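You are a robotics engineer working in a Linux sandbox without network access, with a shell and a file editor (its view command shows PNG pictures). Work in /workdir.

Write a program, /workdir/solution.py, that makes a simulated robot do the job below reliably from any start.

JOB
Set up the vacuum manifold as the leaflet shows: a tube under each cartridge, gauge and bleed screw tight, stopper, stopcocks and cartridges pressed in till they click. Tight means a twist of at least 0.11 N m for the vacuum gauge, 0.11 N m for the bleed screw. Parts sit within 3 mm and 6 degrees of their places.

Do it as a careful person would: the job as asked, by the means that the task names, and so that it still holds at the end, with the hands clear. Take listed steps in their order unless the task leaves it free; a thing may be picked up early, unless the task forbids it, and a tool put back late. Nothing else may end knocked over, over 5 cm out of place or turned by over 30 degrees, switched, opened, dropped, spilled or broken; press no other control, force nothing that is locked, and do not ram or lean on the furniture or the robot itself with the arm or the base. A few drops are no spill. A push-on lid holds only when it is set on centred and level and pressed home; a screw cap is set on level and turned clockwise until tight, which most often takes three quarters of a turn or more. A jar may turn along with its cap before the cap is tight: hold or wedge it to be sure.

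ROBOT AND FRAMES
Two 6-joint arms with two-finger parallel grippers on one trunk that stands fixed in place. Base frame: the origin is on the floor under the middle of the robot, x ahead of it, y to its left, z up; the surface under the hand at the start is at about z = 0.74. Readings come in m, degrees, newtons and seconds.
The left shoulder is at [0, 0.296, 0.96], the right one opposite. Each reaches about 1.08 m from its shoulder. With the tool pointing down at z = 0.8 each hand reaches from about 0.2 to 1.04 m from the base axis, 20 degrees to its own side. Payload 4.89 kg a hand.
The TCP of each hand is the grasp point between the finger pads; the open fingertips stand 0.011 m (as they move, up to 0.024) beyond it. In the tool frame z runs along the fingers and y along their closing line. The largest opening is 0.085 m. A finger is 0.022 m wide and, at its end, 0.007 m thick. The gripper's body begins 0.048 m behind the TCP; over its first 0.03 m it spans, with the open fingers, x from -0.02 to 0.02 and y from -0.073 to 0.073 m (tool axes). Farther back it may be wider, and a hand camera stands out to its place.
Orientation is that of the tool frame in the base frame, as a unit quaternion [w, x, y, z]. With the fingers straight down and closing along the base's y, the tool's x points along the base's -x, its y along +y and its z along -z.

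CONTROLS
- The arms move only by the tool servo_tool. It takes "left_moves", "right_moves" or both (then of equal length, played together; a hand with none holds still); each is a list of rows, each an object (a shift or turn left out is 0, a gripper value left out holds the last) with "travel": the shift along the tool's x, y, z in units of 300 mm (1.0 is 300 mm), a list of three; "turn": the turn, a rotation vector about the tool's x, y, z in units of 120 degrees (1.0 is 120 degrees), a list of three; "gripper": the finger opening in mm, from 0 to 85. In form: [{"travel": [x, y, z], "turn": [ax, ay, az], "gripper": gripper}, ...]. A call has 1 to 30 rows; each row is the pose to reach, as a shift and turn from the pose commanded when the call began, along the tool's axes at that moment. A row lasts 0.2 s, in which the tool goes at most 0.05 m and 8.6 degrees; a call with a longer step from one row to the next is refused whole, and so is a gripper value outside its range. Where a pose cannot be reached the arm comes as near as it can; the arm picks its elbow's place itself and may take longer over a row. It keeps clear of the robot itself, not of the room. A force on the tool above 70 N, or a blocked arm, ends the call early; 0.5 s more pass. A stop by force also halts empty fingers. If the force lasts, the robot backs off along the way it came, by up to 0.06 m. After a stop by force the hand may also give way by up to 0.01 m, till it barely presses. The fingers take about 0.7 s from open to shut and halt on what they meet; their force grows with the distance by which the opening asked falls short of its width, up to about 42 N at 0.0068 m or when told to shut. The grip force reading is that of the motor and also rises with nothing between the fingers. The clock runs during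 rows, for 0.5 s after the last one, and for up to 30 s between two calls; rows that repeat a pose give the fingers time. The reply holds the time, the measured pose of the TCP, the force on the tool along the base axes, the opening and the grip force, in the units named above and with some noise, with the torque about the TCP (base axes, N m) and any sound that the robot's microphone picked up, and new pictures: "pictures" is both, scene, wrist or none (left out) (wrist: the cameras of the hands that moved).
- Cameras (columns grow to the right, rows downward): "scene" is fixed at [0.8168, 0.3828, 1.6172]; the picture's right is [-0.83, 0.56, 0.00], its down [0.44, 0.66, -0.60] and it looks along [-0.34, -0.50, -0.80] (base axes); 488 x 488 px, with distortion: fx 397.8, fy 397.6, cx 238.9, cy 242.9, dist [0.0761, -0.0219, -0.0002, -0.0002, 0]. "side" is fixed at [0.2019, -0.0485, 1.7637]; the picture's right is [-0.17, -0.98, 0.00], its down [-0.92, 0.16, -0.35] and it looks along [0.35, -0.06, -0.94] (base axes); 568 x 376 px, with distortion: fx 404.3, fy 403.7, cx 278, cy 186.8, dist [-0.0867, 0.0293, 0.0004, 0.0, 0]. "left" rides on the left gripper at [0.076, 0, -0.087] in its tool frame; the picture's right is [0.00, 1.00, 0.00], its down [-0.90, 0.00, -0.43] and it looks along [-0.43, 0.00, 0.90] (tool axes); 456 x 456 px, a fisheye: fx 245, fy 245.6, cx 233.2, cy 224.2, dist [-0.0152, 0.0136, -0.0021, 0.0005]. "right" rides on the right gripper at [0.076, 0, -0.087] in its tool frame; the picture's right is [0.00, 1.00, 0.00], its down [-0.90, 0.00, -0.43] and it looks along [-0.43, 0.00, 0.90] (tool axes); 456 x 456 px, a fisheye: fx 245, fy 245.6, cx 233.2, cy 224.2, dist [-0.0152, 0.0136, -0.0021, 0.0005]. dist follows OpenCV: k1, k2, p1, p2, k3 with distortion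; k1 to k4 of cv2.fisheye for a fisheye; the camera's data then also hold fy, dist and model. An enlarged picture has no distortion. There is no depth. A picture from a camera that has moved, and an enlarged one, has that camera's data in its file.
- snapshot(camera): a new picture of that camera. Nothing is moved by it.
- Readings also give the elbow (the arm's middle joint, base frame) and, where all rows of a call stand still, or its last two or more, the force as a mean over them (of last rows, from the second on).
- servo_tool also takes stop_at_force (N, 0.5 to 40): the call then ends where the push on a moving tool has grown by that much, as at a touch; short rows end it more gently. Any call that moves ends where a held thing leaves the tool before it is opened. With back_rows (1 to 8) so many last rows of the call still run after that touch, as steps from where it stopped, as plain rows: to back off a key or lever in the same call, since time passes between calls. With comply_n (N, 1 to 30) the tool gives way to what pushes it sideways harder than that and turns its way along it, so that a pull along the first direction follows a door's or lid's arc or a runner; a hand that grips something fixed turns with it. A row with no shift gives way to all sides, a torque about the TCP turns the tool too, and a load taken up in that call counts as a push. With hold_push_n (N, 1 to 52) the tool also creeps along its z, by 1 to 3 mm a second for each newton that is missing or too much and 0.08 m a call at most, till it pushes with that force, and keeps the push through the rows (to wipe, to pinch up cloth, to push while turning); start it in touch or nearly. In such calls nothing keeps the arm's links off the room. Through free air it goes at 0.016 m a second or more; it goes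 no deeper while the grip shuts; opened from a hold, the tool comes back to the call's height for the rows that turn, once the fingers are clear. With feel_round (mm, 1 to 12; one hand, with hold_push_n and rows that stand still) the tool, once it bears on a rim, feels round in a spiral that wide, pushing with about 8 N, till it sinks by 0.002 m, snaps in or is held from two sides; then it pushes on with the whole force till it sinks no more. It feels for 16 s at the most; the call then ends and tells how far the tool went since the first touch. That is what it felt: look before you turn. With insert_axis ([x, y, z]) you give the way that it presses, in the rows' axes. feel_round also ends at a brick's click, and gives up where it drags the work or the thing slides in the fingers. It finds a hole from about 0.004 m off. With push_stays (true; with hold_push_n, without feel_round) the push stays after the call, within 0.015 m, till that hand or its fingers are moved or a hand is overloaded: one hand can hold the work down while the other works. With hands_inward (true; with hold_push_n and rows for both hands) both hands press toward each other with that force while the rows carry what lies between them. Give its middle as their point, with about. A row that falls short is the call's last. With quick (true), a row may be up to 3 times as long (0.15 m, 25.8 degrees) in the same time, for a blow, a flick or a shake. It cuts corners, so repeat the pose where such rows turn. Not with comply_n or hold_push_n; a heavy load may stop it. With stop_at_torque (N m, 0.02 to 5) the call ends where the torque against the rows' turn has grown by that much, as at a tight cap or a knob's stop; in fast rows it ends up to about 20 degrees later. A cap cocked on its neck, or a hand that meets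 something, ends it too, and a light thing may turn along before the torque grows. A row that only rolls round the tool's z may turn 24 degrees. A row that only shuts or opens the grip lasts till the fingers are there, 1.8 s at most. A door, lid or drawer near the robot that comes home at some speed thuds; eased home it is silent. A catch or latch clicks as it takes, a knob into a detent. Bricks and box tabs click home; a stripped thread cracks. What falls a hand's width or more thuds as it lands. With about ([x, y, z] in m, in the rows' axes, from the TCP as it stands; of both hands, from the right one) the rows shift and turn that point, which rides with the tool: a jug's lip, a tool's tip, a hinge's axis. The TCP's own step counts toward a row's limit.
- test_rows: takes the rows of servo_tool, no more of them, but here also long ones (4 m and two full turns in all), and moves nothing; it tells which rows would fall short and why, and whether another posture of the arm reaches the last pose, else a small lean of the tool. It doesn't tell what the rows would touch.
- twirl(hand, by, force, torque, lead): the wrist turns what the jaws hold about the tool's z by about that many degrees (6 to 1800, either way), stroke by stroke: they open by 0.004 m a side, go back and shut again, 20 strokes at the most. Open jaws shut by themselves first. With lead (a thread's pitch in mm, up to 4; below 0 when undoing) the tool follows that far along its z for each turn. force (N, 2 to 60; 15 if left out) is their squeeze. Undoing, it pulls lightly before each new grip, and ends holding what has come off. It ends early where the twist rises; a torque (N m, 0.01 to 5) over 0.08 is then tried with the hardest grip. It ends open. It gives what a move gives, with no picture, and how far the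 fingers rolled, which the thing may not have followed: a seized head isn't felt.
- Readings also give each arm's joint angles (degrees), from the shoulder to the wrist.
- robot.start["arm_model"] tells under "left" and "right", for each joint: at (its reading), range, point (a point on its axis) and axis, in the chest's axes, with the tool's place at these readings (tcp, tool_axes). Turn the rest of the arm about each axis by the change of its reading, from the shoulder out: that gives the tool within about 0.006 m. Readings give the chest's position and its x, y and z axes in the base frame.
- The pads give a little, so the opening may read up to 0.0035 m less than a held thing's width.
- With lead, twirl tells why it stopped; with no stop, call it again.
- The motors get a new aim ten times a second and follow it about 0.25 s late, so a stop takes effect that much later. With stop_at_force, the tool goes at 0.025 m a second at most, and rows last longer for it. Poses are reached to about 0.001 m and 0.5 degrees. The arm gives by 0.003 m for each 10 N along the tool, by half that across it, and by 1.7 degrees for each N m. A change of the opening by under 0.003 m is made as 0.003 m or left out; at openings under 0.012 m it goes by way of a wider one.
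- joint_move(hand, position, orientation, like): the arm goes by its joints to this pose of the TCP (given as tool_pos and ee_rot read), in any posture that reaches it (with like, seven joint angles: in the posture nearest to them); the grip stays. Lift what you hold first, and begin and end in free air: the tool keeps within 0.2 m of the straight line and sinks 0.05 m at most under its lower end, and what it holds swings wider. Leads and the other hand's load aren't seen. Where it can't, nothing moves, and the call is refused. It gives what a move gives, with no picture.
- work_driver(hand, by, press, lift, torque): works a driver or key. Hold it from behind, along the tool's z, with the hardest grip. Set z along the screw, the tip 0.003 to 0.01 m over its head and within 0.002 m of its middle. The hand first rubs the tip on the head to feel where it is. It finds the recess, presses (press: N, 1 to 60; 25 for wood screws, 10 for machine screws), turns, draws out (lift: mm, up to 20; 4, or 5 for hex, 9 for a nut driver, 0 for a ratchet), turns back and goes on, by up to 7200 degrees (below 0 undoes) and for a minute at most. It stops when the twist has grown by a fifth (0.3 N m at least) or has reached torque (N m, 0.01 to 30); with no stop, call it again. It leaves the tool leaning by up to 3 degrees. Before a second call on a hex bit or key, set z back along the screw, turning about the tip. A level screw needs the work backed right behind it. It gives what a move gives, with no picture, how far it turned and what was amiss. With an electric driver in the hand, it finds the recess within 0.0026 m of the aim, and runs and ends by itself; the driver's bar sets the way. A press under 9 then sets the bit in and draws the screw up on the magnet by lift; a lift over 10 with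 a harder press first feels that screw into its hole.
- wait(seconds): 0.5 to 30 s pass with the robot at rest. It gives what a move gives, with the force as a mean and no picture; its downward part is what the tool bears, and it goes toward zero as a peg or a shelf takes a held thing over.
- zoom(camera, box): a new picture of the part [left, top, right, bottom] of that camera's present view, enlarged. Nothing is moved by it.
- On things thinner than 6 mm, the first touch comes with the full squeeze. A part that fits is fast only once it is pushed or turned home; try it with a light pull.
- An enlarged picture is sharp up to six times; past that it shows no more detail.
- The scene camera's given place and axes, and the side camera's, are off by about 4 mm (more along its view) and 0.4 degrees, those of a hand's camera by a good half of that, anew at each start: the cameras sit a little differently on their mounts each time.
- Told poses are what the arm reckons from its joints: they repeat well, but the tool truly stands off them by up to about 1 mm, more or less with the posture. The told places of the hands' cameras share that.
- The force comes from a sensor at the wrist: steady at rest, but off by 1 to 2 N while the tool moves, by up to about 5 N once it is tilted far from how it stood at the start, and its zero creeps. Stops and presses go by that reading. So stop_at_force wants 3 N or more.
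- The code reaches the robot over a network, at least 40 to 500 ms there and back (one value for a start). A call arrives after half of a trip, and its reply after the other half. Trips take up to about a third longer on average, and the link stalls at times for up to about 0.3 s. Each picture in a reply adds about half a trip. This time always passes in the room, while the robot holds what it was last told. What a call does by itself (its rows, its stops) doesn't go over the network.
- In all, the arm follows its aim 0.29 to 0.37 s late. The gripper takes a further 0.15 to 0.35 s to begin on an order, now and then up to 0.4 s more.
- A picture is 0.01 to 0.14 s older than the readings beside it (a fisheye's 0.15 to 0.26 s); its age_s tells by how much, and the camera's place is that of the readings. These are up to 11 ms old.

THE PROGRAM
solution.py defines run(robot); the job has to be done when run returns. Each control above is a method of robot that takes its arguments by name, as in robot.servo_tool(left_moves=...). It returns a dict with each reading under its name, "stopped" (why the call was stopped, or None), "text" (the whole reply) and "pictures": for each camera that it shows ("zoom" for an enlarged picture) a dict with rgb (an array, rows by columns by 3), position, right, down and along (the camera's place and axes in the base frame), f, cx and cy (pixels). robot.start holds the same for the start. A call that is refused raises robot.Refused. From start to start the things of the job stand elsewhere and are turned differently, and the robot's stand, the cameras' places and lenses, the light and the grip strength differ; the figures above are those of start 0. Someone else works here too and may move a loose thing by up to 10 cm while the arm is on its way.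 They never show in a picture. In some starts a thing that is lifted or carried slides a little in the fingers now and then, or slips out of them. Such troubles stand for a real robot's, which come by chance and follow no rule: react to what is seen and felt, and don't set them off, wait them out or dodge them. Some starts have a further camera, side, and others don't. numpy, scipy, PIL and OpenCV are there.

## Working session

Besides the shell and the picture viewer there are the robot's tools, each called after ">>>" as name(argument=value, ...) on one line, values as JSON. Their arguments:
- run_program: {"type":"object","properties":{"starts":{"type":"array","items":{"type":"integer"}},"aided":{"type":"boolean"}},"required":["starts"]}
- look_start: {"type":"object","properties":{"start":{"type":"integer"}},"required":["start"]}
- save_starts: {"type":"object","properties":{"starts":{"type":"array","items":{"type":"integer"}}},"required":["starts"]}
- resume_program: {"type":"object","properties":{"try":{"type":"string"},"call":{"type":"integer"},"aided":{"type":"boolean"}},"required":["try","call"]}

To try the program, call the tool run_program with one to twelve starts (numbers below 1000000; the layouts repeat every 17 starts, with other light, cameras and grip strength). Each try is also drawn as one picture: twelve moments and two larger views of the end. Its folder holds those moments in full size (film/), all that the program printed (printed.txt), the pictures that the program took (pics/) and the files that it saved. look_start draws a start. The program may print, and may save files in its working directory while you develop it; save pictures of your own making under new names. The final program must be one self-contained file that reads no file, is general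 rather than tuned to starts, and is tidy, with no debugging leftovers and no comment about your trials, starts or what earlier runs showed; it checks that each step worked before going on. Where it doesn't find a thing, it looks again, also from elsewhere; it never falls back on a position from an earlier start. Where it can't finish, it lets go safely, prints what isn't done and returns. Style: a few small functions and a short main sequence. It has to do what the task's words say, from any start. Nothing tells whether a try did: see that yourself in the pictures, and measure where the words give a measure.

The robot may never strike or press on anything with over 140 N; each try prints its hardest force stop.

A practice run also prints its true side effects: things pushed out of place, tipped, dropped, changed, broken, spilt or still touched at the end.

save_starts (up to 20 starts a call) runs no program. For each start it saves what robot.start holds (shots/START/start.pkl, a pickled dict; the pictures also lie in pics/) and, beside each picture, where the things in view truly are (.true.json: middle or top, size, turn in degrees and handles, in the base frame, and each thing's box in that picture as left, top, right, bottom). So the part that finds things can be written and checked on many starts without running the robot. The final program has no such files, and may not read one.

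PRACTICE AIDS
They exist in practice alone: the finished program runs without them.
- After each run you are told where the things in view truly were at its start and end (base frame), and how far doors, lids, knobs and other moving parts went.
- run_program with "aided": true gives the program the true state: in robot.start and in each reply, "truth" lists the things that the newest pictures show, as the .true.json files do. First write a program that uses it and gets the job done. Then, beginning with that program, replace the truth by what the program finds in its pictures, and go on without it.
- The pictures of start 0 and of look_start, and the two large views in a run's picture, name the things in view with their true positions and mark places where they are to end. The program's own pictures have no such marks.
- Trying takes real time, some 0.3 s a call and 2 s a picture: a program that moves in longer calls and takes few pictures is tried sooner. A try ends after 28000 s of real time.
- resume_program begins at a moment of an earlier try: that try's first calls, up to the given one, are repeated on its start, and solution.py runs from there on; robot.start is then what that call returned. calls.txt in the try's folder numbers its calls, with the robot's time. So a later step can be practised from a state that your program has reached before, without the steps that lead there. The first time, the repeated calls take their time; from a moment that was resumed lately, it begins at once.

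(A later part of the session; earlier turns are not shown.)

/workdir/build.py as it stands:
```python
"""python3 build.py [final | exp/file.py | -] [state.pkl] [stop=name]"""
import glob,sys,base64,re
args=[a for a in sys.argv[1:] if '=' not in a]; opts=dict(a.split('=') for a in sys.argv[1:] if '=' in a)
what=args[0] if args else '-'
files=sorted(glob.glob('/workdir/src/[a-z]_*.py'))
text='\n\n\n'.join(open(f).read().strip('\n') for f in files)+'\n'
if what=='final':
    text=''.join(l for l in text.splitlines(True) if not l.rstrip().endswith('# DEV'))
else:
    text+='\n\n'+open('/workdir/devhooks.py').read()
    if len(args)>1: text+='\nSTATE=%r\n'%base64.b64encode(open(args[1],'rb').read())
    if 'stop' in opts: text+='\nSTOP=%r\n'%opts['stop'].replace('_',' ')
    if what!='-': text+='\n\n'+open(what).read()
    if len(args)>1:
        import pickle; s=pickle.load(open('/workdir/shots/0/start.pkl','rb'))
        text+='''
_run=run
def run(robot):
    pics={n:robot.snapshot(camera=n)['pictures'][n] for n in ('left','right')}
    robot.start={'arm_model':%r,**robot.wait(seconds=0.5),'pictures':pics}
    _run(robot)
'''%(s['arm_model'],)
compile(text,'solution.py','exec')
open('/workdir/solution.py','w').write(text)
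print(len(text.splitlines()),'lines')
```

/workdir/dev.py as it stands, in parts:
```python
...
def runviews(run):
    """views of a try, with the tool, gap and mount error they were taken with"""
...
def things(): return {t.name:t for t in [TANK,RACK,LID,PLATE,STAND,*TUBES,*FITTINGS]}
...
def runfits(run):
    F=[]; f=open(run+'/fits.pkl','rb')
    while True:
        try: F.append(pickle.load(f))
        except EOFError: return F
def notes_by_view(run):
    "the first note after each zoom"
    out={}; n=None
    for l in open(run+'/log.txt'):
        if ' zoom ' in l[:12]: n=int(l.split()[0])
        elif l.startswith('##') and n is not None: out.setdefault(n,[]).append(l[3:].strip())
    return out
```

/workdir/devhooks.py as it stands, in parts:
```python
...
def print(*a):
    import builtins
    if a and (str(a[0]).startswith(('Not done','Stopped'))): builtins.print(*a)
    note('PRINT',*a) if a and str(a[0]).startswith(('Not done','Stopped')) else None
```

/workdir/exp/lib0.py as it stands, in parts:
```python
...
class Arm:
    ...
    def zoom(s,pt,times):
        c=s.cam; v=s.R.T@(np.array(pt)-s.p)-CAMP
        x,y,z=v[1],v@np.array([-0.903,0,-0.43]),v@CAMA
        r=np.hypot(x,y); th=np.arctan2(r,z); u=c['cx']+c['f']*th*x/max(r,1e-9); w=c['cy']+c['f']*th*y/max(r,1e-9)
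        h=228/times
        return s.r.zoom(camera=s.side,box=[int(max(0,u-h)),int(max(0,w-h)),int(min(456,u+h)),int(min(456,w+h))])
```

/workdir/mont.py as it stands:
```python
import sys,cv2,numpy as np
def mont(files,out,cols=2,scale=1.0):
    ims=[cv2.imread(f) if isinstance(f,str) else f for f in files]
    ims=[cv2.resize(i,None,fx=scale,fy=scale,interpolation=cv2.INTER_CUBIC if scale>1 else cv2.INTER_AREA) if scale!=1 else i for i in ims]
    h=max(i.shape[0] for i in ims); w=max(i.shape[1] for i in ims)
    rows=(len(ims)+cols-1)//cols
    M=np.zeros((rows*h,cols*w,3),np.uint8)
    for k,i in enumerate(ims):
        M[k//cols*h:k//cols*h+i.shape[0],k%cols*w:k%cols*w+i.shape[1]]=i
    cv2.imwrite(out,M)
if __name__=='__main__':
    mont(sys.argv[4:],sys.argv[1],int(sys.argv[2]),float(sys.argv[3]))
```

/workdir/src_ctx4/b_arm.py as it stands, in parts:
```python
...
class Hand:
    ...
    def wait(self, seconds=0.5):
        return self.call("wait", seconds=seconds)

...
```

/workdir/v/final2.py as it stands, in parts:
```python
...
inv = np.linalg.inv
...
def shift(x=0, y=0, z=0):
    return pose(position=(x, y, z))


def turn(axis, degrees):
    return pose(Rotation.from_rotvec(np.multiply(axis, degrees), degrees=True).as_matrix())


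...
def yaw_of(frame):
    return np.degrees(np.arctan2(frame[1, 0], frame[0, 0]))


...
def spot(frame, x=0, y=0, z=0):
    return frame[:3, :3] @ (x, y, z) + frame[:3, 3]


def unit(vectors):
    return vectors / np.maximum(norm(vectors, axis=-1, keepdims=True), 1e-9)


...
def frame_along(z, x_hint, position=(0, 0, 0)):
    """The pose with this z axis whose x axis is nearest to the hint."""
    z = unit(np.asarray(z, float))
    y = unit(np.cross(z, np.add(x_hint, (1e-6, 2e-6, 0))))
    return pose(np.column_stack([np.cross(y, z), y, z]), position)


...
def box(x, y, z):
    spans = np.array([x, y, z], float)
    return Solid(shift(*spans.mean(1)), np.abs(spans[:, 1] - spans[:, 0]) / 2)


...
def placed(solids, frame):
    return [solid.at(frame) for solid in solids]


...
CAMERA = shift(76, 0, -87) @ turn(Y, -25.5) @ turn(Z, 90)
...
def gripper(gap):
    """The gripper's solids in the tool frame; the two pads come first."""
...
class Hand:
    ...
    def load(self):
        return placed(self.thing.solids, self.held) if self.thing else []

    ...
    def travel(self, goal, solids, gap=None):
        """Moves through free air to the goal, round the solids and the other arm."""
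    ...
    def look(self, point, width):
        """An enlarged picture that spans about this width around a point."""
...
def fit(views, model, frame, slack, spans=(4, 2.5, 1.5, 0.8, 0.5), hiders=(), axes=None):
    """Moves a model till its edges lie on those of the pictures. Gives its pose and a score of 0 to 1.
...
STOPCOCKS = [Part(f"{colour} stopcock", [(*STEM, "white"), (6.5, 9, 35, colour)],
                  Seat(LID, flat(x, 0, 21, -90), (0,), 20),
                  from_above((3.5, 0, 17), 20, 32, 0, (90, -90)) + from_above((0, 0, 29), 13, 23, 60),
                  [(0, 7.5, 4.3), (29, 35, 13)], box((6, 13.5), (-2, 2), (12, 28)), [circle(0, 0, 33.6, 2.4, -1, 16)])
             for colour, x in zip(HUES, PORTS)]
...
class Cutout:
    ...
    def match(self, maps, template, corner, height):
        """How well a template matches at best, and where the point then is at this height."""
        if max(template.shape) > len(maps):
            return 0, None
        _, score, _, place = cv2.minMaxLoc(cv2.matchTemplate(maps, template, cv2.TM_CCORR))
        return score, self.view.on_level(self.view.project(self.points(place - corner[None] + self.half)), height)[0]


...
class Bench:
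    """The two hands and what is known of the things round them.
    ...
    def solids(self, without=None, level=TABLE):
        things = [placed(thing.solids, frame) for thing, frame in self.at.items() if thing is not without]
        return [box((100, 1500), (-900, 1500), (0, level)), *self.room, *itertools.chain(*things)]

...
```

View /workdir/v/a.png

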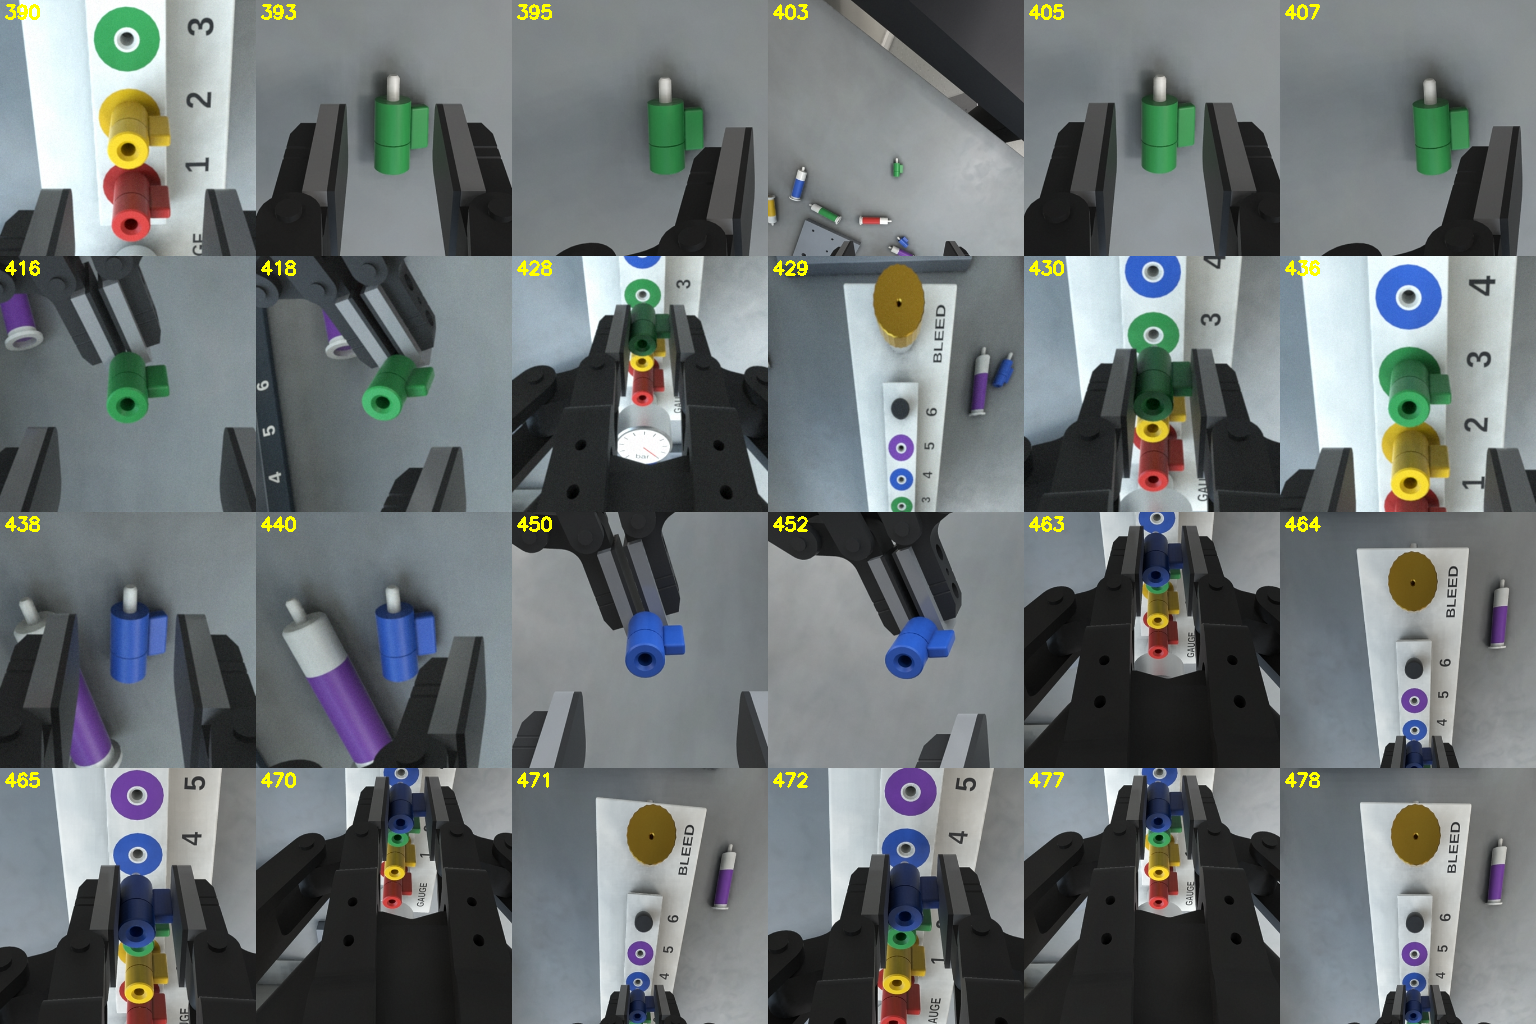

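View /workdir/v/b.png

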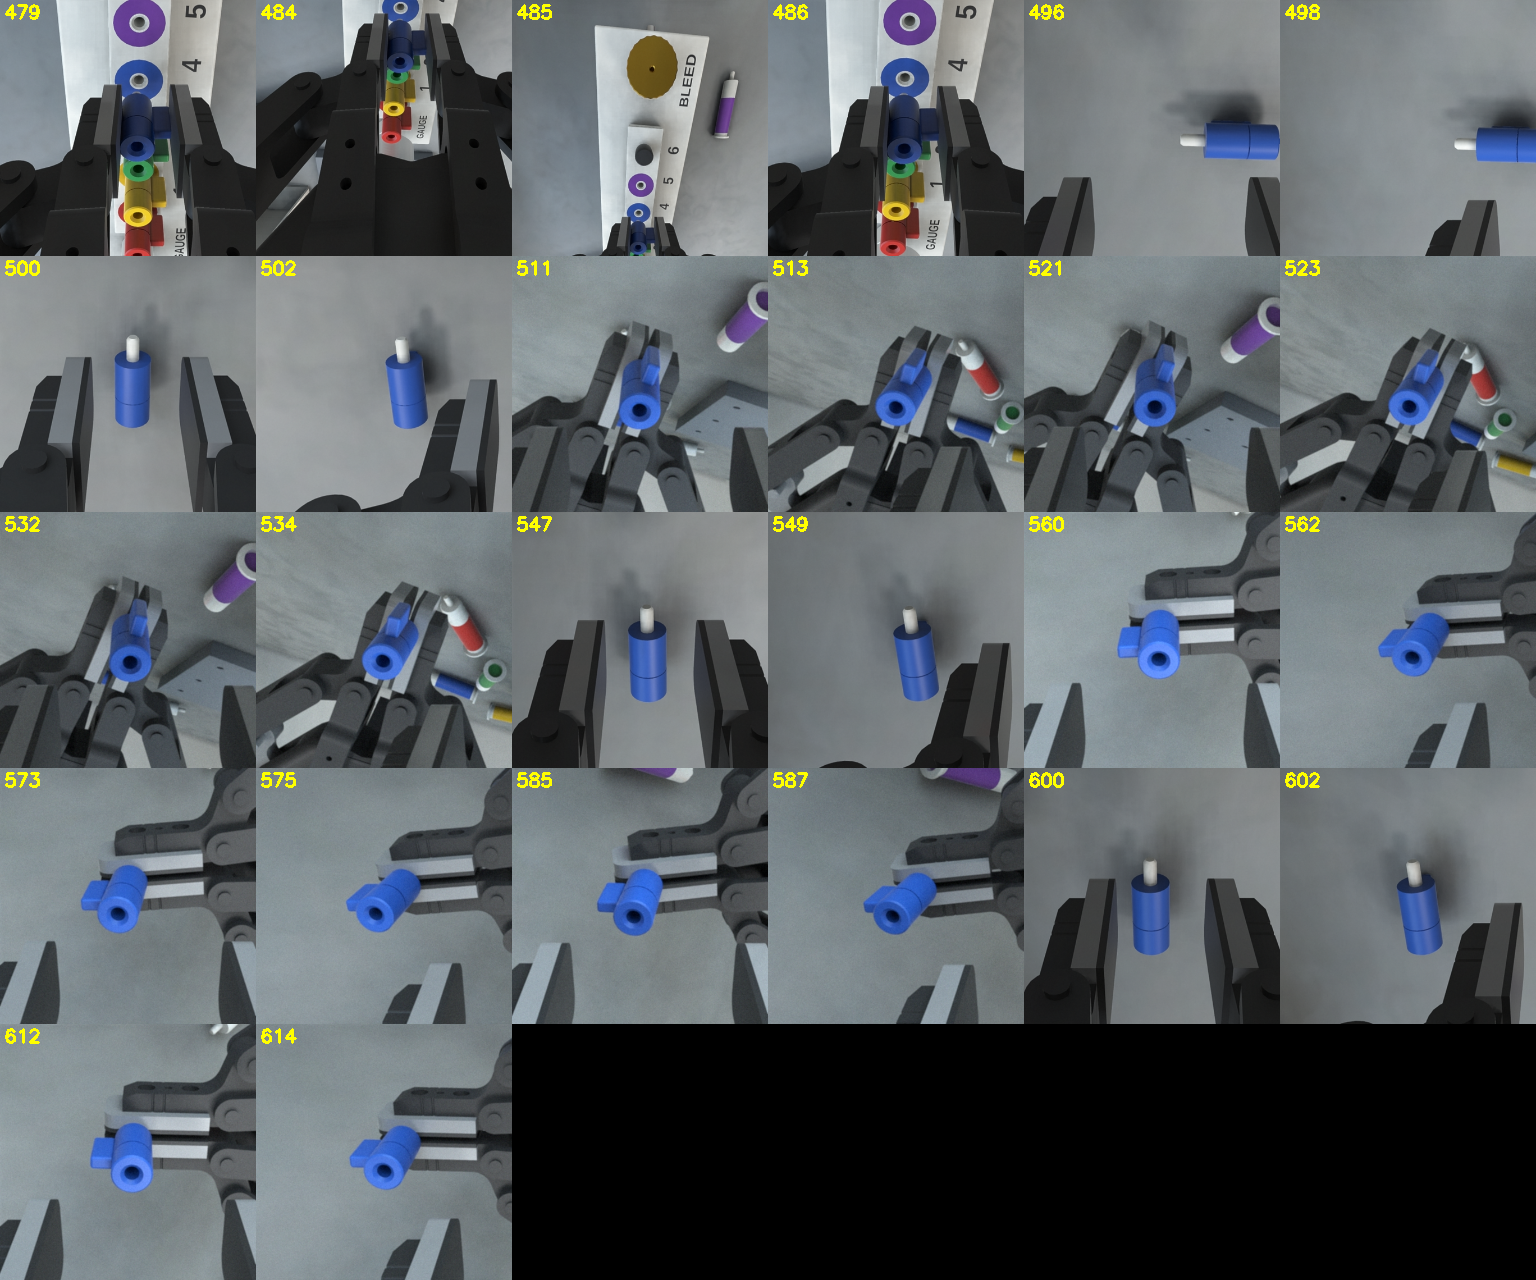

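```bash
cd /workdir && cat > exp/p124.py <<'E'
def run(robot):
    print(robot.start["text"][:900])
    import pickle
    s=pickle.loads(__import__('base64').b64decode(ARM))
    pics={n:robot.snapshot(camera=n)['pictures'][n] for n in ('left','right')}
    robot.start={'arm_model':s,**robot.wait(seconds=0.5),'pictures':pics}
    print(robot.start["text"][:700])
    bench=Bench(robot); bench.room=[box((200,1500),(-900,900),(0,890))]
    hand=min(bench.hands,key=lambda h:h.tool[2,3]); o=hand.other
    p=spot(hand.tool,z=25)
    hand.look(p,90)
    for side in (1,):
        tool=frame_along(unit(np.array([0.8,0.25*o.chain.side,-0.45])),Z,p)@shift(z=-230)@shift(*-CAMERA[:3,3])@turn(Y,25)
        try:
            o.travel(tool,bench.solids()); o.look(p,120); o.look(p,330)
        except Trouble as t: print(t)
E
python3 - <<'E'
import pickle,base64
s=pickle.load(open('/workdir/shots/0/start.pkl','rb'))
open('/workdir/exp/p124.py','a').write('\nARM=%r\n'%base64.b64encode(pickle.dumps(s['arm_model'])))
E
python3 build.py exp/p124.py; cat runs/043_start124/pics/465_zoom.json | head -c 900
```

```text
2036 lines
{"position": [0.6065, -0.1199, 0.9984], "right": [-0.9996, 0.0263, 0.0003], "down": [0.024, 0.9039, 0.427], "along": [0.0109, 0.4269, -0.9042], "f": 663.3, "cx": 248.0, "cy": 105.4, "age_s": 0.223}
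```

>>> resume_program(try="043_start124", call=421)

```text
start 124: the program ran to its end; ended at 1158 s after 4 calls; force stops 0; side effects: spe tap blue is still touched; picture: runs/044_start124/film.png
truly, at the start (base frame, m): manifold tank middle [0.611, -0.04, 0.788], turned -91.0 degrees; collection rack middle [0.819, -0.006, 0.778], turned 42.0 degrees; manifold lid middle [0.423, 0.082, 0.755], turned -82.0 degrees; collection tube middle [0.661, 0.168, 0.781], turned -66.0 degrees; collection tube middle [0.696, 0.183, 0.781], turned -66.0 degrees; collection tube middle [0.731, 0.199, 0.781], turned -66.0 degrees; collection tube middle [0.765, 0.214, 0.781], turned -66.0 degrees; collection tube middle [0.8, 0.23, 0.781], turned -66.0 degrees; red stopcock middle [0.432, -0.158, 0.745], turned -142.0 degrees; red cartridge middle [0.46, -0.233, 0.749], turned 117.0 degrees; yellow stopcock middle [0.699, -0.431, 0.745], turned 32.0 degrees; yellow cartridge middle [0.558, -0.453, 0.749], turned 16.0 degrees; green stopcock middle [0.333, -0.244, 0.745], turned 114.0 degrees; green cartridge middle [0.5, -0.346, 0.749], turned -92.0 degrees; blue stopcock middle [0.476, -0.149, 0.745], turned 163.0 degrees; blue cartridge middle [0.464, -0.414, 0.749], turned -177.0 degrees
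truly, at the end (base frame, m): manifold tank middle [0.611, -0.04, 0.788], turned -91.0 degrees; collection rack middle [0.612, -0.031, 0.787], turned 89.0 degrees; manifold lid middle [0.612, -0.029, 0.846], turned -91.0 degrees; collection tube middle [0.613, 0.039, 0.791], turned 28.0 degrees; collection tube middle [0.612, 0.01, 0.791], turned -62.0 degrees; collection tube middle [0.612, -0.018, 0.791], turned -62.0 degrees; collection tube middle [0.611, -0.045, 0.791], turned -62.0 degrees; collection tube middle [0.611, -0.073, 0.791], turned -63.0 degrees; red stopcock middle [0.61, 0.041, 0.87], turned -91.0 degrees; red cartridge middle [0.46, -0.233, 0.749], turned 117.0 degrees; yellow stopcock middle [0.609, 0.013, 0.87], turned -92.0 degrees; yellow cartridge middle [0.558, -0.453, 0.749], turned 16.0 degrees; green stopcock middle [0.609, -0.015, 0.87], turned -91.0 degrees; green cartridge middle [0.5, -0.346, 0.749], turned -92.0 degrees; blue stopcock middle [0.608, -0.039, 0.878], turned -87.0 degrees; blue cartridge middle [0.464, -0.414, 0.749], turned -177.0 degrees
```

```bash
cd /workdir && cat runs/044_start124/log.txt runs/044_start124/printed.txt 2>/dev/null | cut -c1-400 | head -50; ls runs/044_start124/pics | grep png; python3 - <<'E'
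import glob,cv2,numpy as np
fs=sorted(glob.glob('runs/044_start124/pics/*zoom.png'))[-3:]+['runs/043_start124/pics/%s_zoom.png'%n for n in ('430','465','450','452')]
ims=[cv2.resize(cv2.imread(f),(480,480)) for f in fs]
while len(ims)%3: ims.append(np.zeros_like(ims[0]))
cv2.imwrite('v/a.png',np.vstack([np.hstack(ims[i:i+3]) for i in range(0,len(ims),3)]))
E
```

```text
1 zoom r f=630
469_left.png
470_right.png
472_zoom.png
```

View /workdir/v/a.png

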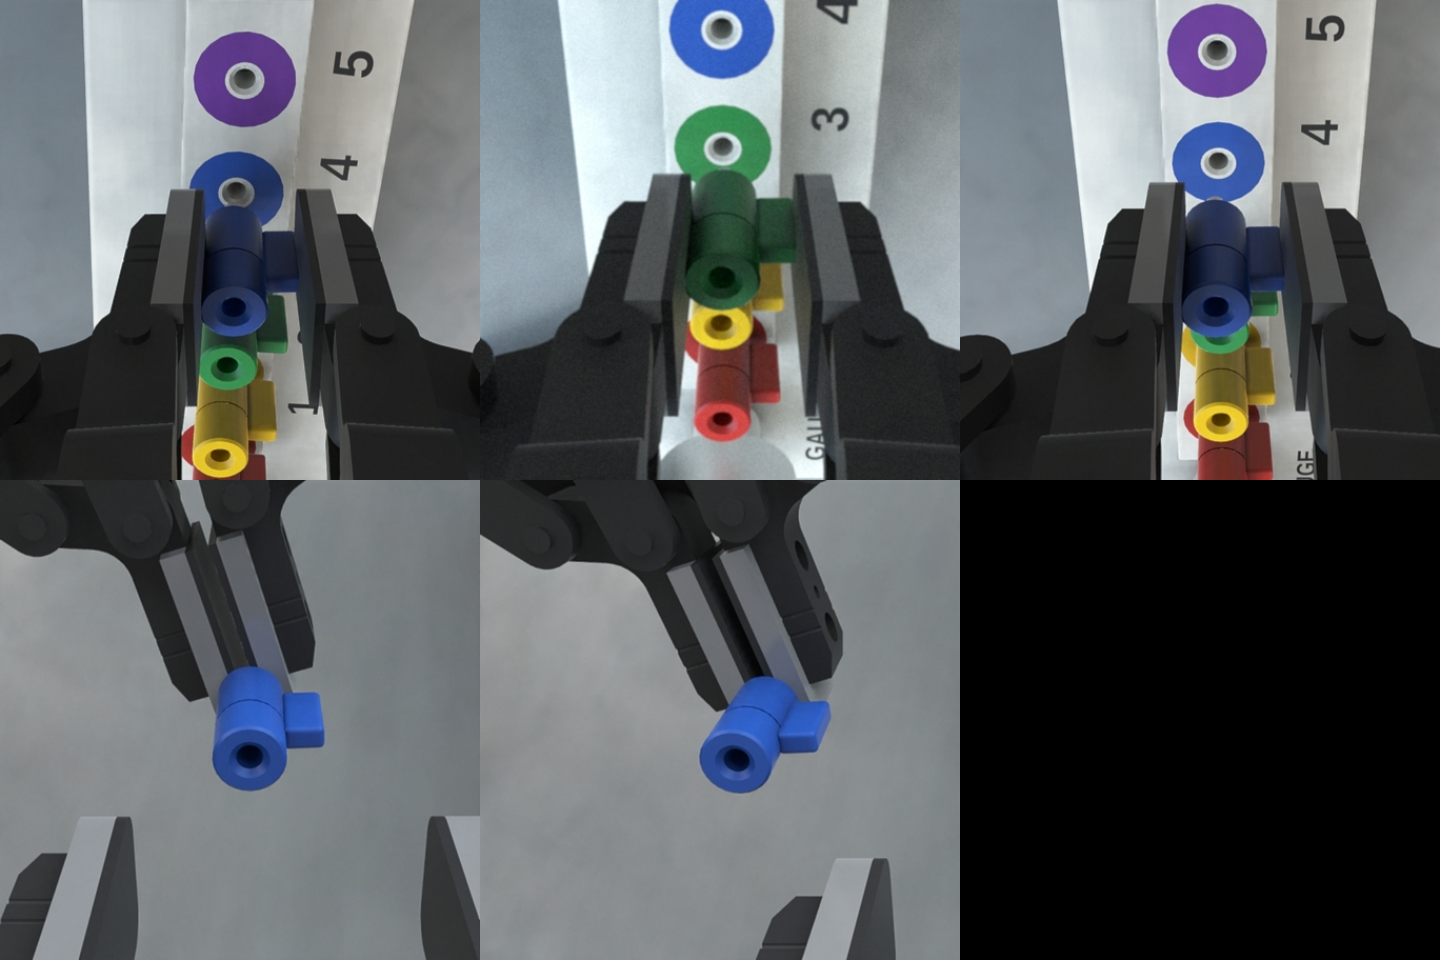

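```bash
cd /workdir && cat devhooks.py | head -90; cat t_held2.py; ls -d runs/03[0-3]_start{22,39,5} 2>/dev/null
```

```text
import pickle, base64, time, traceback, re
np.set_printoptions(precision=2, suppress=True, linewidth=200)
STATE=None
_S={'t':0,'n':0,'pic':0}
def _log(s):
    with open('log.txt','a') as f: f.write(s+'\n')
def note(*a):
    _log('## '+' '.join(('%.2f'%x if isinstance(x,float) else str(x)) for x in a))
def brief(T):
    return '(%.1f %.1f %.1f yaw %.1f tilt %.1f)'%(*T[:3,3],yaw_of(T),np.degrees(np.arccos(np.clip(T[2,2],-1,1))))
def trace(hand,control,args,reply):
    _S['n']+=1; _S['t']=reply['time_s']
    a={k:(len(v) if k.endswith('_moves') else v) for k,v in args.items()}
    extra=[l for l in reply['text'].split('\n') if not re.match(r'(time_s|left_|right_|chest|left joints allow|right joints allow)',l) and l.strip()]
    _log('%d %.1fs %s %s %s -> %s gap %.1f F%s T%s %s %s'%(_S['n'],reply['time_s'],hand.name[0],control[:5],' '.join('%s=%s'%(k.replace('left_','').replace('right_',''),v) for k,v in a.items()),brief(hand.tool),hand.gap,hand.force.round(1),hand.torque.round(2),reply['stopped'] or '',' | '.join(extra)[:400]))
def keep(view,picture):
    _S['n']+=1; _S['pic']+=1; view.number=_S['n']
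    _log('%d zoom %s f=%.0f'%(_S['n'],view.hand.name[0],view.focal))
    with open('views.pkl','ab') as f: pickle.dump(dict(n=_S['n'],hand=view.hand.name,distance=view.distance,tool=view.hand.tool,gap=view.hand.gap,eye=view.hand.eye,told=view.told,other=(view.hand.other.tool,view.hand.other.gap)),f)
STOP=None
def delta(axes,a,b):
    "b against a in axes"
    d=inv(axes)@b@inv(a)@axes
    return 'd[%.1f %.1f %.1f | %.1f %.1f %.1f]'%(*d[:3,3],*Rotation.from_matrix(d[:3,:3]).as_rotvec(degrees=True))
def show(views,thing,frame):
    with open('fits.pkl','ab') as f: pickle.dump(dict(views=[v.number for v in views],thing=thing.name,frame=frame),f)
def _things(): return {t.name:t for t in [TANK,RACK,LID,PLATE,STAND,*TUBES,*FITTINGS]}
def checkpoint(bench,thing):
    st=dict(n=_S['n'],at={t.name:f for t,f in bench.at.items()},lost={t.name:f for t,f in bench.lost.items()},seated=[t.name for t in bench.seated],mount=[h.eye for h in bench.hands])
    pickle.dump(st,open('state_%s.pkl'%thing.name.replace(' ','_'),'wb'))
    note('=====',thing.name,'call',_S['n'],'t',float(_S['t']))
    if STOP==thing.name: raise Trouble('dev stop')
def restore(bench):
    if not STATE: return False
    st=pickle.loads(base64.b64decode(STATE)); T=_things(); _S['n']=st['n']+3
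    bench.at={T[n]:f for n,f in st['at'].items()}; bench.lost.update({T[n]:f for n,f in st.get('lost',{}).items()})
    bench.seated=[T[n] for n in st['seated']]; bench.in_stand=[t for t in TUBES if t not in bench.seated]
    for h,m in zip(bench.hands,st['mount']): h.eye=m
    bench.room=surroundings(bench.at[PLATE]); return True
_calibrate,_find_everything=calibrate,find_everything
def calibrate(bench):
    if not restore(bench): _calibrate(bench)
def find_everything(bench):
    if not STATE: _find_everything(bench)
def print(*a):
    import builtins
    if a and (str(a[0]).startswith(('Not done','Stopped'))): builtins.print(*a)
    note('PRINT',*a) if a and str(a[0]).startswith(('Not done','Stopped')) else None
from dev import *
import dev,re,multiprocessing as mp
cv2.setNumThreads(1)
T=things()
def job(run):
    out=[]
    V={v.n:v for v in runviews(run)}; N=notes_by_view(run); rng=np.random.default_rng(1)
    for r in runfits(run):
        n=r['views'][-1]; line=N.get(n,[''])[0]; thing=T[r['thing']]; views=[V[k] for k in r['views']]
        m=re.match(r'(offered|held) .*? ([\d.]+) d\[(.*?)\]',line)
        if not m: continue
        h=FakeHand(); h.thing=thing
        if m.group(1)=='offered':
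            h.tool,h.gap=views[0].other; slack=(3,3,3,2.5,.8,12*bool(thing.fin)); hid=placed(gripper(round(h.gap)),h.tool)
        else:
            if not any(l.startswith(('touch',)) for l in N[n]): continue
            h.tool,h.gap=views[0].tool,views[0].gap; hid=(); slack=(0.3, 0.2 if isinstance(thing, Part) else 1, 3, 0.3, 0.5, 10 if thing in STOPCOCKS else 0.5)
        good=r['frame']; res=[]
        pivot=spot(h.tool,z=fingertip(h.gap)-8)
        if isinstance(thing,Part): pivot=spot(good,z=np.clip(spot(inv(good),*pivot)[2],4,thing.length-4))
        ax=frame_along(good[:3,2],h.tool[:3,1],pivot)
        for swing,slide in ((0,0),(rng.uniform(-30,30),rng.uniform(-3,6))):
            h.held=inv(h.tool)@ax@turn(X,swing)@shift(z=slide)@inv(ax)@good
            t=time.time()
            try: s=fit_held(views,h,slack,hid)
            except Trouble: s=-1
            new=h.tool@h.held
            res.append((swing,s,norm(new[:3,3]-good[:3,3]),tilt_of(inv(good)@new),time.time()-t))
        out.append((run[-2:],n,m.group(1),thing.name,float(m.group(2)),res))
    return out
if __name__=='__main__':
    with mp.Pool(4) as p: R=sum(p.map(job,[f'runs/028_start{s}' for s in (10,15,18,21)]),[])
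    for o in R:
        a,b=o[5]
        if a[2]>1 or a[3]>2 or b[2]>1.5 or b[3]>2.5: print(*o[:5],'| plain s%.2f d%.1f a%.1f | swing %.0f s%.2f d%.1f a%.1f'%(*a[1:4],*b[:4]))
    print(len(R),'cases; time',np.mean([o[5][0][4] for o in R]),max(o[5][0][4] for o in R))
runs/030_start22
runs/032_start39
```

```bash
cd /workdir && cat src/c_see.py | sed -n 1,200p; grep -n "def attitudes" -A28 src/e_find.py; grep -n "def sight_part" -A45 src/e_find.py; cat dev.py
```

```text
# ---------------------------------------------------------------- pictures and edge fitting

HUES = {"red": 0, "yellow": 45, "green": 135, "blue": 222, "purple": 272}


class View:
    """An enlarged picture with the place of its camera."""

    def __init__(self, picture, hand, distance):
        axes = np.column_stack([picture[name] for name in ("right", "down", "along")])
        self.eye = spot(hand.tool, *hand.eye)
        self.frame = pose(Rotation.from_matrix(axes).as_matrix(), self.eye)
        self.told = pose(self.frame[:3, :3], np.multiply(picture["position"], 1000))  # DEV
        self.hand, self.distance = hand, distance
        self.hand_solids = placed(gripper(round(hand.gap)), hand.tool)[:10]
        self.focal, self.middle = picture["f"], np.array([picture["cx"], picture["cy"]])
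        self.rgb = cv2.GaussianBlur(picture["rgb"].astype(np.float32), (0, 0), 0.8)
        self.size = np.array(self.rgb.shape[1::-1])
        keep(self, picture)  # DEV

    def project(self, points):
        local = (points - self.eye) @ self.frame[:3, :3]
        return self.middle + self.focal * local[..., :2] / np.maximum(local[..., 2:], 1)

    def rays(self, pixels):
        slopes = (np.reshape(pixels, (-1, 2)) - self.middle) / self.focal
        return unit(np.column_stack([slopes, np.ones(len(slopes))]) @ self.frame[:3, :3].T)

    def on_level(self, pixels, height):
        rays = self.rays(pixels)
        return self.eye + rays * ((height - self.eye[2]) / np.minimum(rays[:, 2:], -1e-3))

    def shows(self, points, margin=2):
        pixels = self.project(points)
        return np.all((pixels >= margin) & (pixels < self.size - 1 - margin), axis=-1)

    def sample(self, image, points):
        pixels = self.project(points).astype(np.float32)
        return cv2.remap(image, pixels[..., 0], pixels[..., 1], cv2.INTER_LINEAR, borderMode=cv2.BORDER_REPLICATE)

    def paints(self):
        """For each paint, how surely each pixel has it. White and black are told by the surroundings."""
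        balanced = self.rgb / np.median(self.rgb[::4, ::4], axis=(0, 1))
        hue = cv2.cvtColor(balanced, cv2.COLOR_RGB2HSV)[..., 0]
        vivid = np.clip((np.ptp(balanced, axis=2) / (balanced.max(2) + 0.15) - 0.27) / 0.14, 0, 1)
        maps = {name: vivid * (np.abs((hue - middle + 180) % 360 - 180) < 25) for name, middle in HUES.items()}
        grey = np.log(balanced.mean(2) + 0.1)
        window = int(min(11 * self.focal / self.distance, 41))
        grey -= cv2.resize(ndimage.median_filter(grey[4::8, 4::8], window), grey.shape[::-1])
        maps["white"] = np.clip(grey / 0.22, 0, 1) * (1 - vivid)
        maps["black"] = np.clip((-grey - 0.2) / 0.45, 0, 1) * (1 - vivid) * self.beside(self.hand_solids)
        return maps

    def covered(self, points, solids):
        """Which of the points lie behind these solids."""
        return np.any([np.zeros(len(points), bool), *(solid.hides(points, self.eye) for solid in solids)], axis=0)

    def sees(self, points, hiders):
        seen = self.shows(points)
        seen[seen] = ~self.covered(points[seen], [*hiders, *self.hand_solids])
        return seen

    def beside(self, solids):
        """A picture that is 0 on these solids and 1 beside them."""
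        pixels = np.indices(self.size // 4).T * 4 + 1.5
        free = ~self.covered(self.eye + 2000 * self.rays(pixels), solids)
        return cv2.resize(cv2.erode(np.float32(free).reshape(pixels.shape[:2]), None), self.rgb.shape[1::-1])

    def hit(self, pixel, solids):
        """The point of the solids that a pixel shows."""
        ray, point = self.rays(pixel)[0], self.eye
        for _ in range(25):
            point = point + ray * clearance([point], solids, reach=100)
        return point


# An edge is a row of point, tangent and contrast: 1 where the left side, seen from above, is the
# brighter one, -1 where it is the darker one, 0 where it may be either.

def circle(x, y, z, radius, contrast, count=24):
    angles = np.arange(count) * 2 * np.pi / count
    cos, sin, one = np.cos(angles), np.sin(angles), np.ones(count)
    return np.column_stack([x + radius * cos, y + radius * sin, z * one, -sin, cos, 0 * one, contrast * one])


def segment(start, end, contrast, spacing=5):
    length = norm(np.subtract(end, start))
    count = max(2, int(length / spacing))
    points = np.add(start, np.outer((np.arange(count) + 0.5) / count, np.subtract(end, start)))
    return np.column_stack([points, np.tile([*np.subtract(end, start) / length, contrast], (count, 1))])


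def rectangle(x, y, z, contrast, spacing=5):
    corners = [(x[0], y[0], z), (x[1], y[0], z), (x[1], y[1], z), (x[0], y[1], z)]
    return np.vstack([segment(a, b, contrast, spacing) for a, b in zip(corners, corners[1:] + corners[:1])])


def measure_edges(view, edges, frame, span, hiders=()):
    """Looks across each edge for its place: points, normals, offsets and strengths (0 to 1)."""
    points, tangents = apply(frame, edges[:, :3]), edges[:, 3:6] @ frame[:3, :3].T
    seen = view.sees(points, hiders)
    points, tangents, contrast = points[seen], tangents[seen], edges[seen, 6:]
    if not len(points):
        return points, points, np.zeros(0), np.zeros(0)
    normals = unit(np.cross(points - view.eye, tangents))
    pixel = norm(frame[:3, 3] - view.eye) / view.focal
    reach = max(span, 1.5 * pixel)
    step = max(0.5 * pixel, reach / 12)
    offsets = np.arange(-int(reach / step) - 4, int(reach / step) + 5) * step
    profiles = view.sample(view.rgb, points[:, None] + normals[:, None] * offsets[:, None])
    slopes = ndimage.gaussian_filter1d(profiles, 1.2, axis=1, order=1) * max(1, 1.3 * pixel / step)
    rise = np.sqrt((slopes ** 2).mean(2)) * ((contrast == 0) | (contrast * slopes.sum(2) < 0))
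    peaks = (rise >= np.roll(rise, 1, 1)) & (rise >= np.roll(rise, -1, 1)) & (np.abs(offsets) <= reach)
    strength = peaks * rise / (rise + 0.025 * (profiles.mean(2) + 25))
    best = np.clip(np.argmax(strength * (1 - 0.4 * (offsets / reach) ** 2), axis=1), 1, len(offsets) - 2)
    rows = np.arange(len(points))
    left, top, right = (rise[rows, best + k] for k in (-1, 0, 1))
    fine = np.clip((right - left) / np.maximum(2 * (2 * top - left - right), 1e-9), -0.5, 0.5)
    return points, normals, offsets[best] + fine * step, strength[rows, best]


def robust_solve(matrix, offsets, strengths, scale, stiffness, pull=0):
    solution = np.zeros(matrix.shape[1])
    for width in (2 * scale, scale, scale, scale / 2):
        weighted = matrix.T * (strengths / (1 + ((offsets - matrix @ solution) / width) ** 2)) ** 2
        solution = np.linalg.solve(weighted @ matrix + np.diag(stiffness), weighted @ offsets + pull)
    return solution


def motion_rows(frame, points, normals):
    """How far each edge moves for a small shift (mm) and turn (degrees) of the frame in its own axes."""
    arms, normals = apply(inv(frame), points), normals @ frame[:3, :3]
    return np.column_stack([normals, np.radians(np.cross(arms, normals))])


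def nudged(frame, step):
    return frame @ shift(*step[:3]) @ turn(step[3:], 1)


# How far a pose may be off, in mm along its axes and degrees about them.
UPRIGHT, ON_LEVEL, ANY_WAY = (9, 9, 5, 0, 0, 20), (9, 9, 0, 0, 0, 20), (9, 9, 9, 20, 20, 30)


def fit(views, model, frame, slack, spans=(4, 2.5, 1.5, 0.8, 0.5), hiders=(), axes=None):
    """Moves a model till its edges lie on those of the pictures. Gives its pose and a score of 0 to 1.

    The slack counts in the given axes. A round part may also seem a little thicker or thinner than it is.
    """
    axes = frame if axes is None else axes
    offset = inv(axes) @ frame
    stiffness, moved = (0.4 / np.maximum([*slack, 0.3 * isinstance(model, Part)], 1e-4)) ** 2, np.zeros(7)
    for span in spans:
        found = [measure_edges(view, model.edges(view, frame), frame, span, hiders) for view in views]
        points, normals, offsets, strengths = (np.concatenate(column) for column in zip(*found))
        if len(points) < 12:
            return frame, 0
        swell = np.sum(unit(apply(inv(frame), points) * (1, 1, 0)) * (normals @ frame[:3, :3]), axis=1)
        matrix = np.column_stack([motion_rows(axes, points, normals), swell])
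        step = robust_solve(matrix, offsets, strengths, max(span / 2, 0.3), stiffness, -stiffness * moved)
        axes, moved = nudged(axes, step[:6]), moved + (*step[:6], 0)
        frame = axes @ offset
    fit.swell = step[6]  # DEV
    pixel = max(norm(frame[:3, 3] - view.eye) / view.focal for view in views)
    return frame, np.mean(strengths / (1 + ((offsets - matrix @ step) / max(0.3, 0.8 * pixel)) ** 4))


def search(view, model, frames, cell=1.5):
    """Slides a model about from each of these poses over a picture laid flat. Gives the poses found, best first."""
    height = spot(frames[0], *model.middle)[2]
    corners = view.on_level(np.array([(0, 0), (1, 0), (0, 1), (1, 1)]) * view.size, height)[:, :2]
    low = np.maximum(corners.min(0), view.eye[:2] - 400)
    shape = [fft.next_fast_len(int(n)) for n in (np.minimum(corners.max(0), view.eye[:2] + 400) - low) / cell + 1]
    grid = np.dstack([*(np.indices(shape) * cell + low[:, None, None]), np.full(shape, height)])
    flatten = cv2.GaussianBlur(np.log(view.sample(view.rgb, grid) + 25).mean(2), (0, 0), 0.7)
    slope = np.gradient(flatten, axis=0) + 1j * np.gradient(flatten, axis=1)
    field = fft.fft2(slope / (np.abs(slope) + 0.04) * view.shows(grid, 4))
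    found = []
    for frame in frames:
        marks = np.vstack([model.middle, model.marks[:, :3]])
        places = view.on_level(view.project(apply(frame, marks)), height)[:, :2]
        cells = np.rint((places[1:] - places[0]) / cell).astype(int) % shape
        stamp = np.zeros(shape, np.complex64)
        np.add.at(stamp, tuple(cells.T), model.marks[:, 3:6] @ frame[:2, :3].T @ (1j, -1) * model.marks[:, 6])
        scores = fft.ifft2(field * fft.fft2(stamp).conj()).real
        middle = spot(frame, *model.middle)
        peak = view.on_level(view.project(grid[np.unravel_index(scores.argmax(), shape)]), middle[2])[0]
        found.append((scores.max(), shift(*peak - middle) @ frame))
    return [frame for _, frame in sorted(found, key=lambda item: -item[0])]
70:def attitudes(part):
71-    """The ways a part may stand, lie or lean, and whether each is one of rest on the table."""
72-    finned = bool(part.fin)
73-    ways = [(turn(Z, yaw) @ turn(Y, tilt), True) for tilt in (0, 180) for yaw in range(0, 360, 30 if finned else 360)]
74-    ways += [(turn(Z, yaw) @ turn(Y, part.lie) @ turn(Z, roll), True)
75-             for yaw in range(0, 360, 10) for roll in ((70, -70) if finned else (0,))]
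76-    return ways + [(turn(Z, yaw) @ turn(Y, tilt) @ turn(Z, roll), False) for tilt in (25, 50, 72, 102, 125)
77-                   for yaw in range(0, 360, 15) for roll in ((90, 180, -90) if finned else (0,))]
78-
79-
80-def paint_template(outlines, paints, wanted):
81-    """A filter that answers with 1 to a part that shows just these outlines, and its top left corner."""
82-    corner = np.floor(np.vstack(outlines).min(0)).astype(int) - 3
83-    labels = np.zeros((np.vstack(outlines).max(0) - corner + 4).astype(int)[::-1], np.uint8)
84-    for outline, paint in zip(outlines, paints):
85-        hull = cv2.convexHull(np.int32((outline - corner) * 8))
86-        cv2.fillConvexPoly(labels, hull, wanted.index(paint) + 1 if paint in wanted else 0, shift=3)
87-    layers, total = [], 1e-9
88-    for index, paint in enumerate(wanted, 1):
89-        inside = np.float32(labels == index)
90-        ring = cv2.dilate(inside, np.ones((3, 3), np.uint8), iterations=2) - inside
91-        weight = np.sqrt(inside.sum()) * (0.6 if paint == "white" else 1)
92-        layers.append(weight * (inside / (inside.sum() + 1e-6) - 0.7 * ring / (ring.sum() + 1e-6)))
93-        total += weight
94-    return np.float32(np.dstack(layers) / max(total, 8)), corner
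95-
96-
97-def best_guess(view, part, guesses):
98-    """Fits a part from the best few guesses that differ. Gives the best score and pose."""
189:def sight_part(view, part, point):
190-    return (sight_by_edges if part is STOPPER else sight_by_paint)(view, part, point)
import glob,json,pickle,time,sys
import numpy as np, cv2
from mont import mont
np.set_printoptions(precision=2,suppress=True,linewidth=170)
def keep(*a): pass
def trace(*a): pass
def note(*a): pass
for f in sorted(glob.glob('/workdir/src/[a-y]_*.py')): exec(compile(open(f).read(),f,'exec'))
class FakeHand:
    def __init__(s): s.eye=CAMERA[:3,3]; s.tool=np.eye(4); s.gap=85; s.load=[]
def loadview(path,hand=None):
    path=path.replace('.png','').replace('.json','')
    c=json.load(open(path+'.json')); c['rgb']=cv2.imread(path+'.png')[:,:,::-1].copy()
    if hand is None: hand=FakeHand(); hand.tool=shift(*(np.array(c['position'])*1000-CAMERA[:3,3]))
    v=View(c,hand,(c['position'][2]*1000-745)/max(.3,-c['along'][2])); v.raw=c['rgb']; return v
def draw(v,items,scale=1.0,gamma=0.7):
    im=np.ascontiguousarray((255*(v.raw[:,:,::-1]/255.)**gamma).astype(np.uint8))
    im=cv2.resize(im,None,fx=scale,fy=scale,interpolation=cv2.INTER_CUBIC)
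    for model,T,*col in items:
        for u in v.project(apply(T,model.edges(v,T)[:,:3])):
            u=(u+.5)*scale-.5
            if np.abs(u).max()<5000: cv2.circle(im,(int(u[0]*16),int(u[1]*16)),12,col[0] if col else (255,0,255),-1,cv2.LINE_AA,4)
    return im
def truth(s):
    out={}
    for f in glob.glob(f'/workdir/shots/{s%17}/pics/*.true.json'):
        for t in json.load(open(f))['things']: out[(t['name'],tuple(t['centre']))]=t
    return list(out.values())
def runviews(run):
    """views of a try, with the tool, gap and mount error they were taken with"""
    out=[]; f=open(run+'/views.pkl','rb'); files=sorted(glob.glob(run+'/pics/*_zoom.png'),key=lambda p:int(p.split('/')[-1].split('_')[0])); recs=[]
    while True:
        try: recs.append(pickle.load(f))
        except EOFError: break
    files=files[-len(recs):] if len(files)>len(recs) else files
    for r,p in zip(recs,files):
        h=FakeHand(); h.name=r['hand']; h.eye=r['eye']; h.tool=r['tool']; h.gap=r['gap']
        v=loadview(p,h); v.tool=r['tool']; v.gap=r['gap']; v.n=r['n']; v.distance=r.get('distance',v.distance); v.other=r['other']; v.path=p; h.tool=v.tool
        assert np.abs(v.told-r['told']).max()<0.2,(p,r['n'])
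        out.append(v)
    return out
def sheet(path,ims,cols):
    h,w=ims[0].shape[:2]; rows=-(-len(ims)//cols); out=np.zeros((rows*h,cols*w,3),np.uint8)
    for i,im in enumerate(ims): out[i//cols*h:i//cols*h+h,i%cols*w:i%cols*w+w]=im
    cv2.imwrite(path,out)
def brief(T):
    return '(%.1f %.1f %.1f yaw %.1f tilt %.1f)'%(*T[:3,3],yaw_of(T),np.degrees(np.arccos(np.clip(T[2,2],-1,1))))
class FakeRobot:
    def __init__(s,start): s.start=pickle.load(open(f'/workdir/shots/{start%17}/start.pkl','rb'))
def fakebench(start=0):
    b=Bench(FakeRobot(start))
    for h in b.hands: h.tool=h.park.copy()
    return b
def things(): return {t.name:t for t in [TANK,RACK,LID,PLATE,STAND,*TUBES,*FITTINGS]}
def loadstate(path,start=0):
    st=pickle.load(open(path,'rb')); T=things(); b=fakebench(start)
    b.at={T[n]:f for n,f in st['at'].items()}; b.seated=[T[n] for n in st['seated']]; b.room=surroundings(b.at[PLATE]); return b
def delta(axes,a,b):
    d=inv(axes)@b@inv(a)@axes
    return 'd[%.1f %.1f %.1f | %.1f %.1f %.1f]'%(*d[:3,3],*Rotation.from_matrix(d[:3,:3]).as_rotvec(degrees=True))
def show(*a): pass
def runfits(run):
    F=[]; f=open(run+'/fits.pkl','rb')
    while True:
        try: F.append(pickle.load(f))
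        except EOFError: return F
def notes_by_view(run):
    "the first note after each zoom"
    out={}; n=None
    for l in open(run+'/log.txt'):
        if ' zoom ' in l[:12]: n=int(l.split()[0])
        elif l.startswith('##') and n is not None: out.setdefault(n,[]).append(l[3:].strip())
    return out
```

```bash
cd /workdir && nproc && cat > t_spin.py <<'E'
from dev import *
import dev,re,multiprocessing as mp
cv2.setNumThreads(1)
T=things()
def job(run):
    out=[]
    V={v.n:v for v in runviews(run)}; N=notes_by_view(run)
    for r in runfits(run):
        n=r['views'][-1]; line=N.get(n,[''])[0]; thing=T[r['thing']]; views=[V[k] for k in r['views']]
        m=re.match(r'(offered|held) ',line)
        if not m or thing not in STOPCOCKS: continue
        good=r['frame']
        if m[1]=='offered':
            tool,gap=views[0].other; slack=(3,3,4,12,1,12); hid=placed(gripper(round(gap)),tool)
            ax=frame_along(good[:3,2],tool[:3,1],spot(good,z=4))
            s=[fit(views,thing,ax@turn(Z,sp)@inv(ax)@good,slack,hiders=hid,axes=ax) for sp in (0,15,30,60,90,135,180,-135,-90,-60)]
            out.append(('o',[x[1] for x in s],[abs(yaw_of(inv(good)@x[0])) for x in s]))
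        else:
            tool=views[0].tool; slack=(.3,.2,3,.3,.5,10)
            ax=frame_along(good[:3,2],tool[:3,1],spot(good,z=25))
            s=[fit(views,thing,ax@shift(y=y)@inv(ax)@good,(.3,.2,4,12,1,10) if y else slack,axes=ax@shift(y=y),spans=(4,2.5,1.5,.8,.5)) for y in (0,)]
            for y in (4,-4):
                c=[fit(views,thing,ax@shift(y=y,z=z)@inv(ax)@good,(.3,.2,4,12,1,10),axes=ax@shift(y=y,z=z)) for z in (0,4,-4)]
                s.append(max(c,key=lambda x:x[1]))
            out.append(('h',[x[1] for x in s],[0]))
    return out
if __name__=='__main__':
    with mp.Pool(4) as p: R=sum(p.map(job,sorted(glob.glob('runs/032_start*'))),[])
    O=np.array([r[1] for r in R if r[0]=='o']); A=np.array([r[2] for r in R if r[0]=='o']); H=np.array([r[1] for r in R if r[0]=='h'])
    print(len(O),len(H)); print('true',np.percentile(O[:,0],(0,10,50,100)))
    for q in (0,10,50,90): print(q,np.percentile(O[:,:1]-O,q,axis=0))
    print('ends at',np.median(A,axis=0))
    for q in (0,10,50,90): print('held',q,np.percentile(H[:,:1]-H,q,axis=0))
E
time python3 t_spin.py
```

```text
2
54 61
true [0.66 0.7  0.74 0.81]
0 [ 0.   -0.    0.    0.09  0.09  0.03 -0.    0.01  0.04  0.06]
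10 [ 0.   -0.    0.12  0.12  0.12  0.13  0.1   0.05  0.05  0.09]
50 [0.   0.   0.15 0.17 0.15 0.18 0.14 0.08 0.08 0.12]
90 [0.   0.01 0.18 0.19 0.19 0.21 0.17 0.1  0.1  0.14]
ends at [  0.08   0.25  25.06  59.79  93.34 132.79 172.82 120.16 103.49  69.16]
held 0 [ 0.   -0.05 -0.11]
held 10 [ 0.    0.03 -0.05]
held 50 [0.   0.11 0.03]
held 90 [0.   0.21 0.08]
real	0m22.541s
user	0m38.198s
sys	0m3.907s
```

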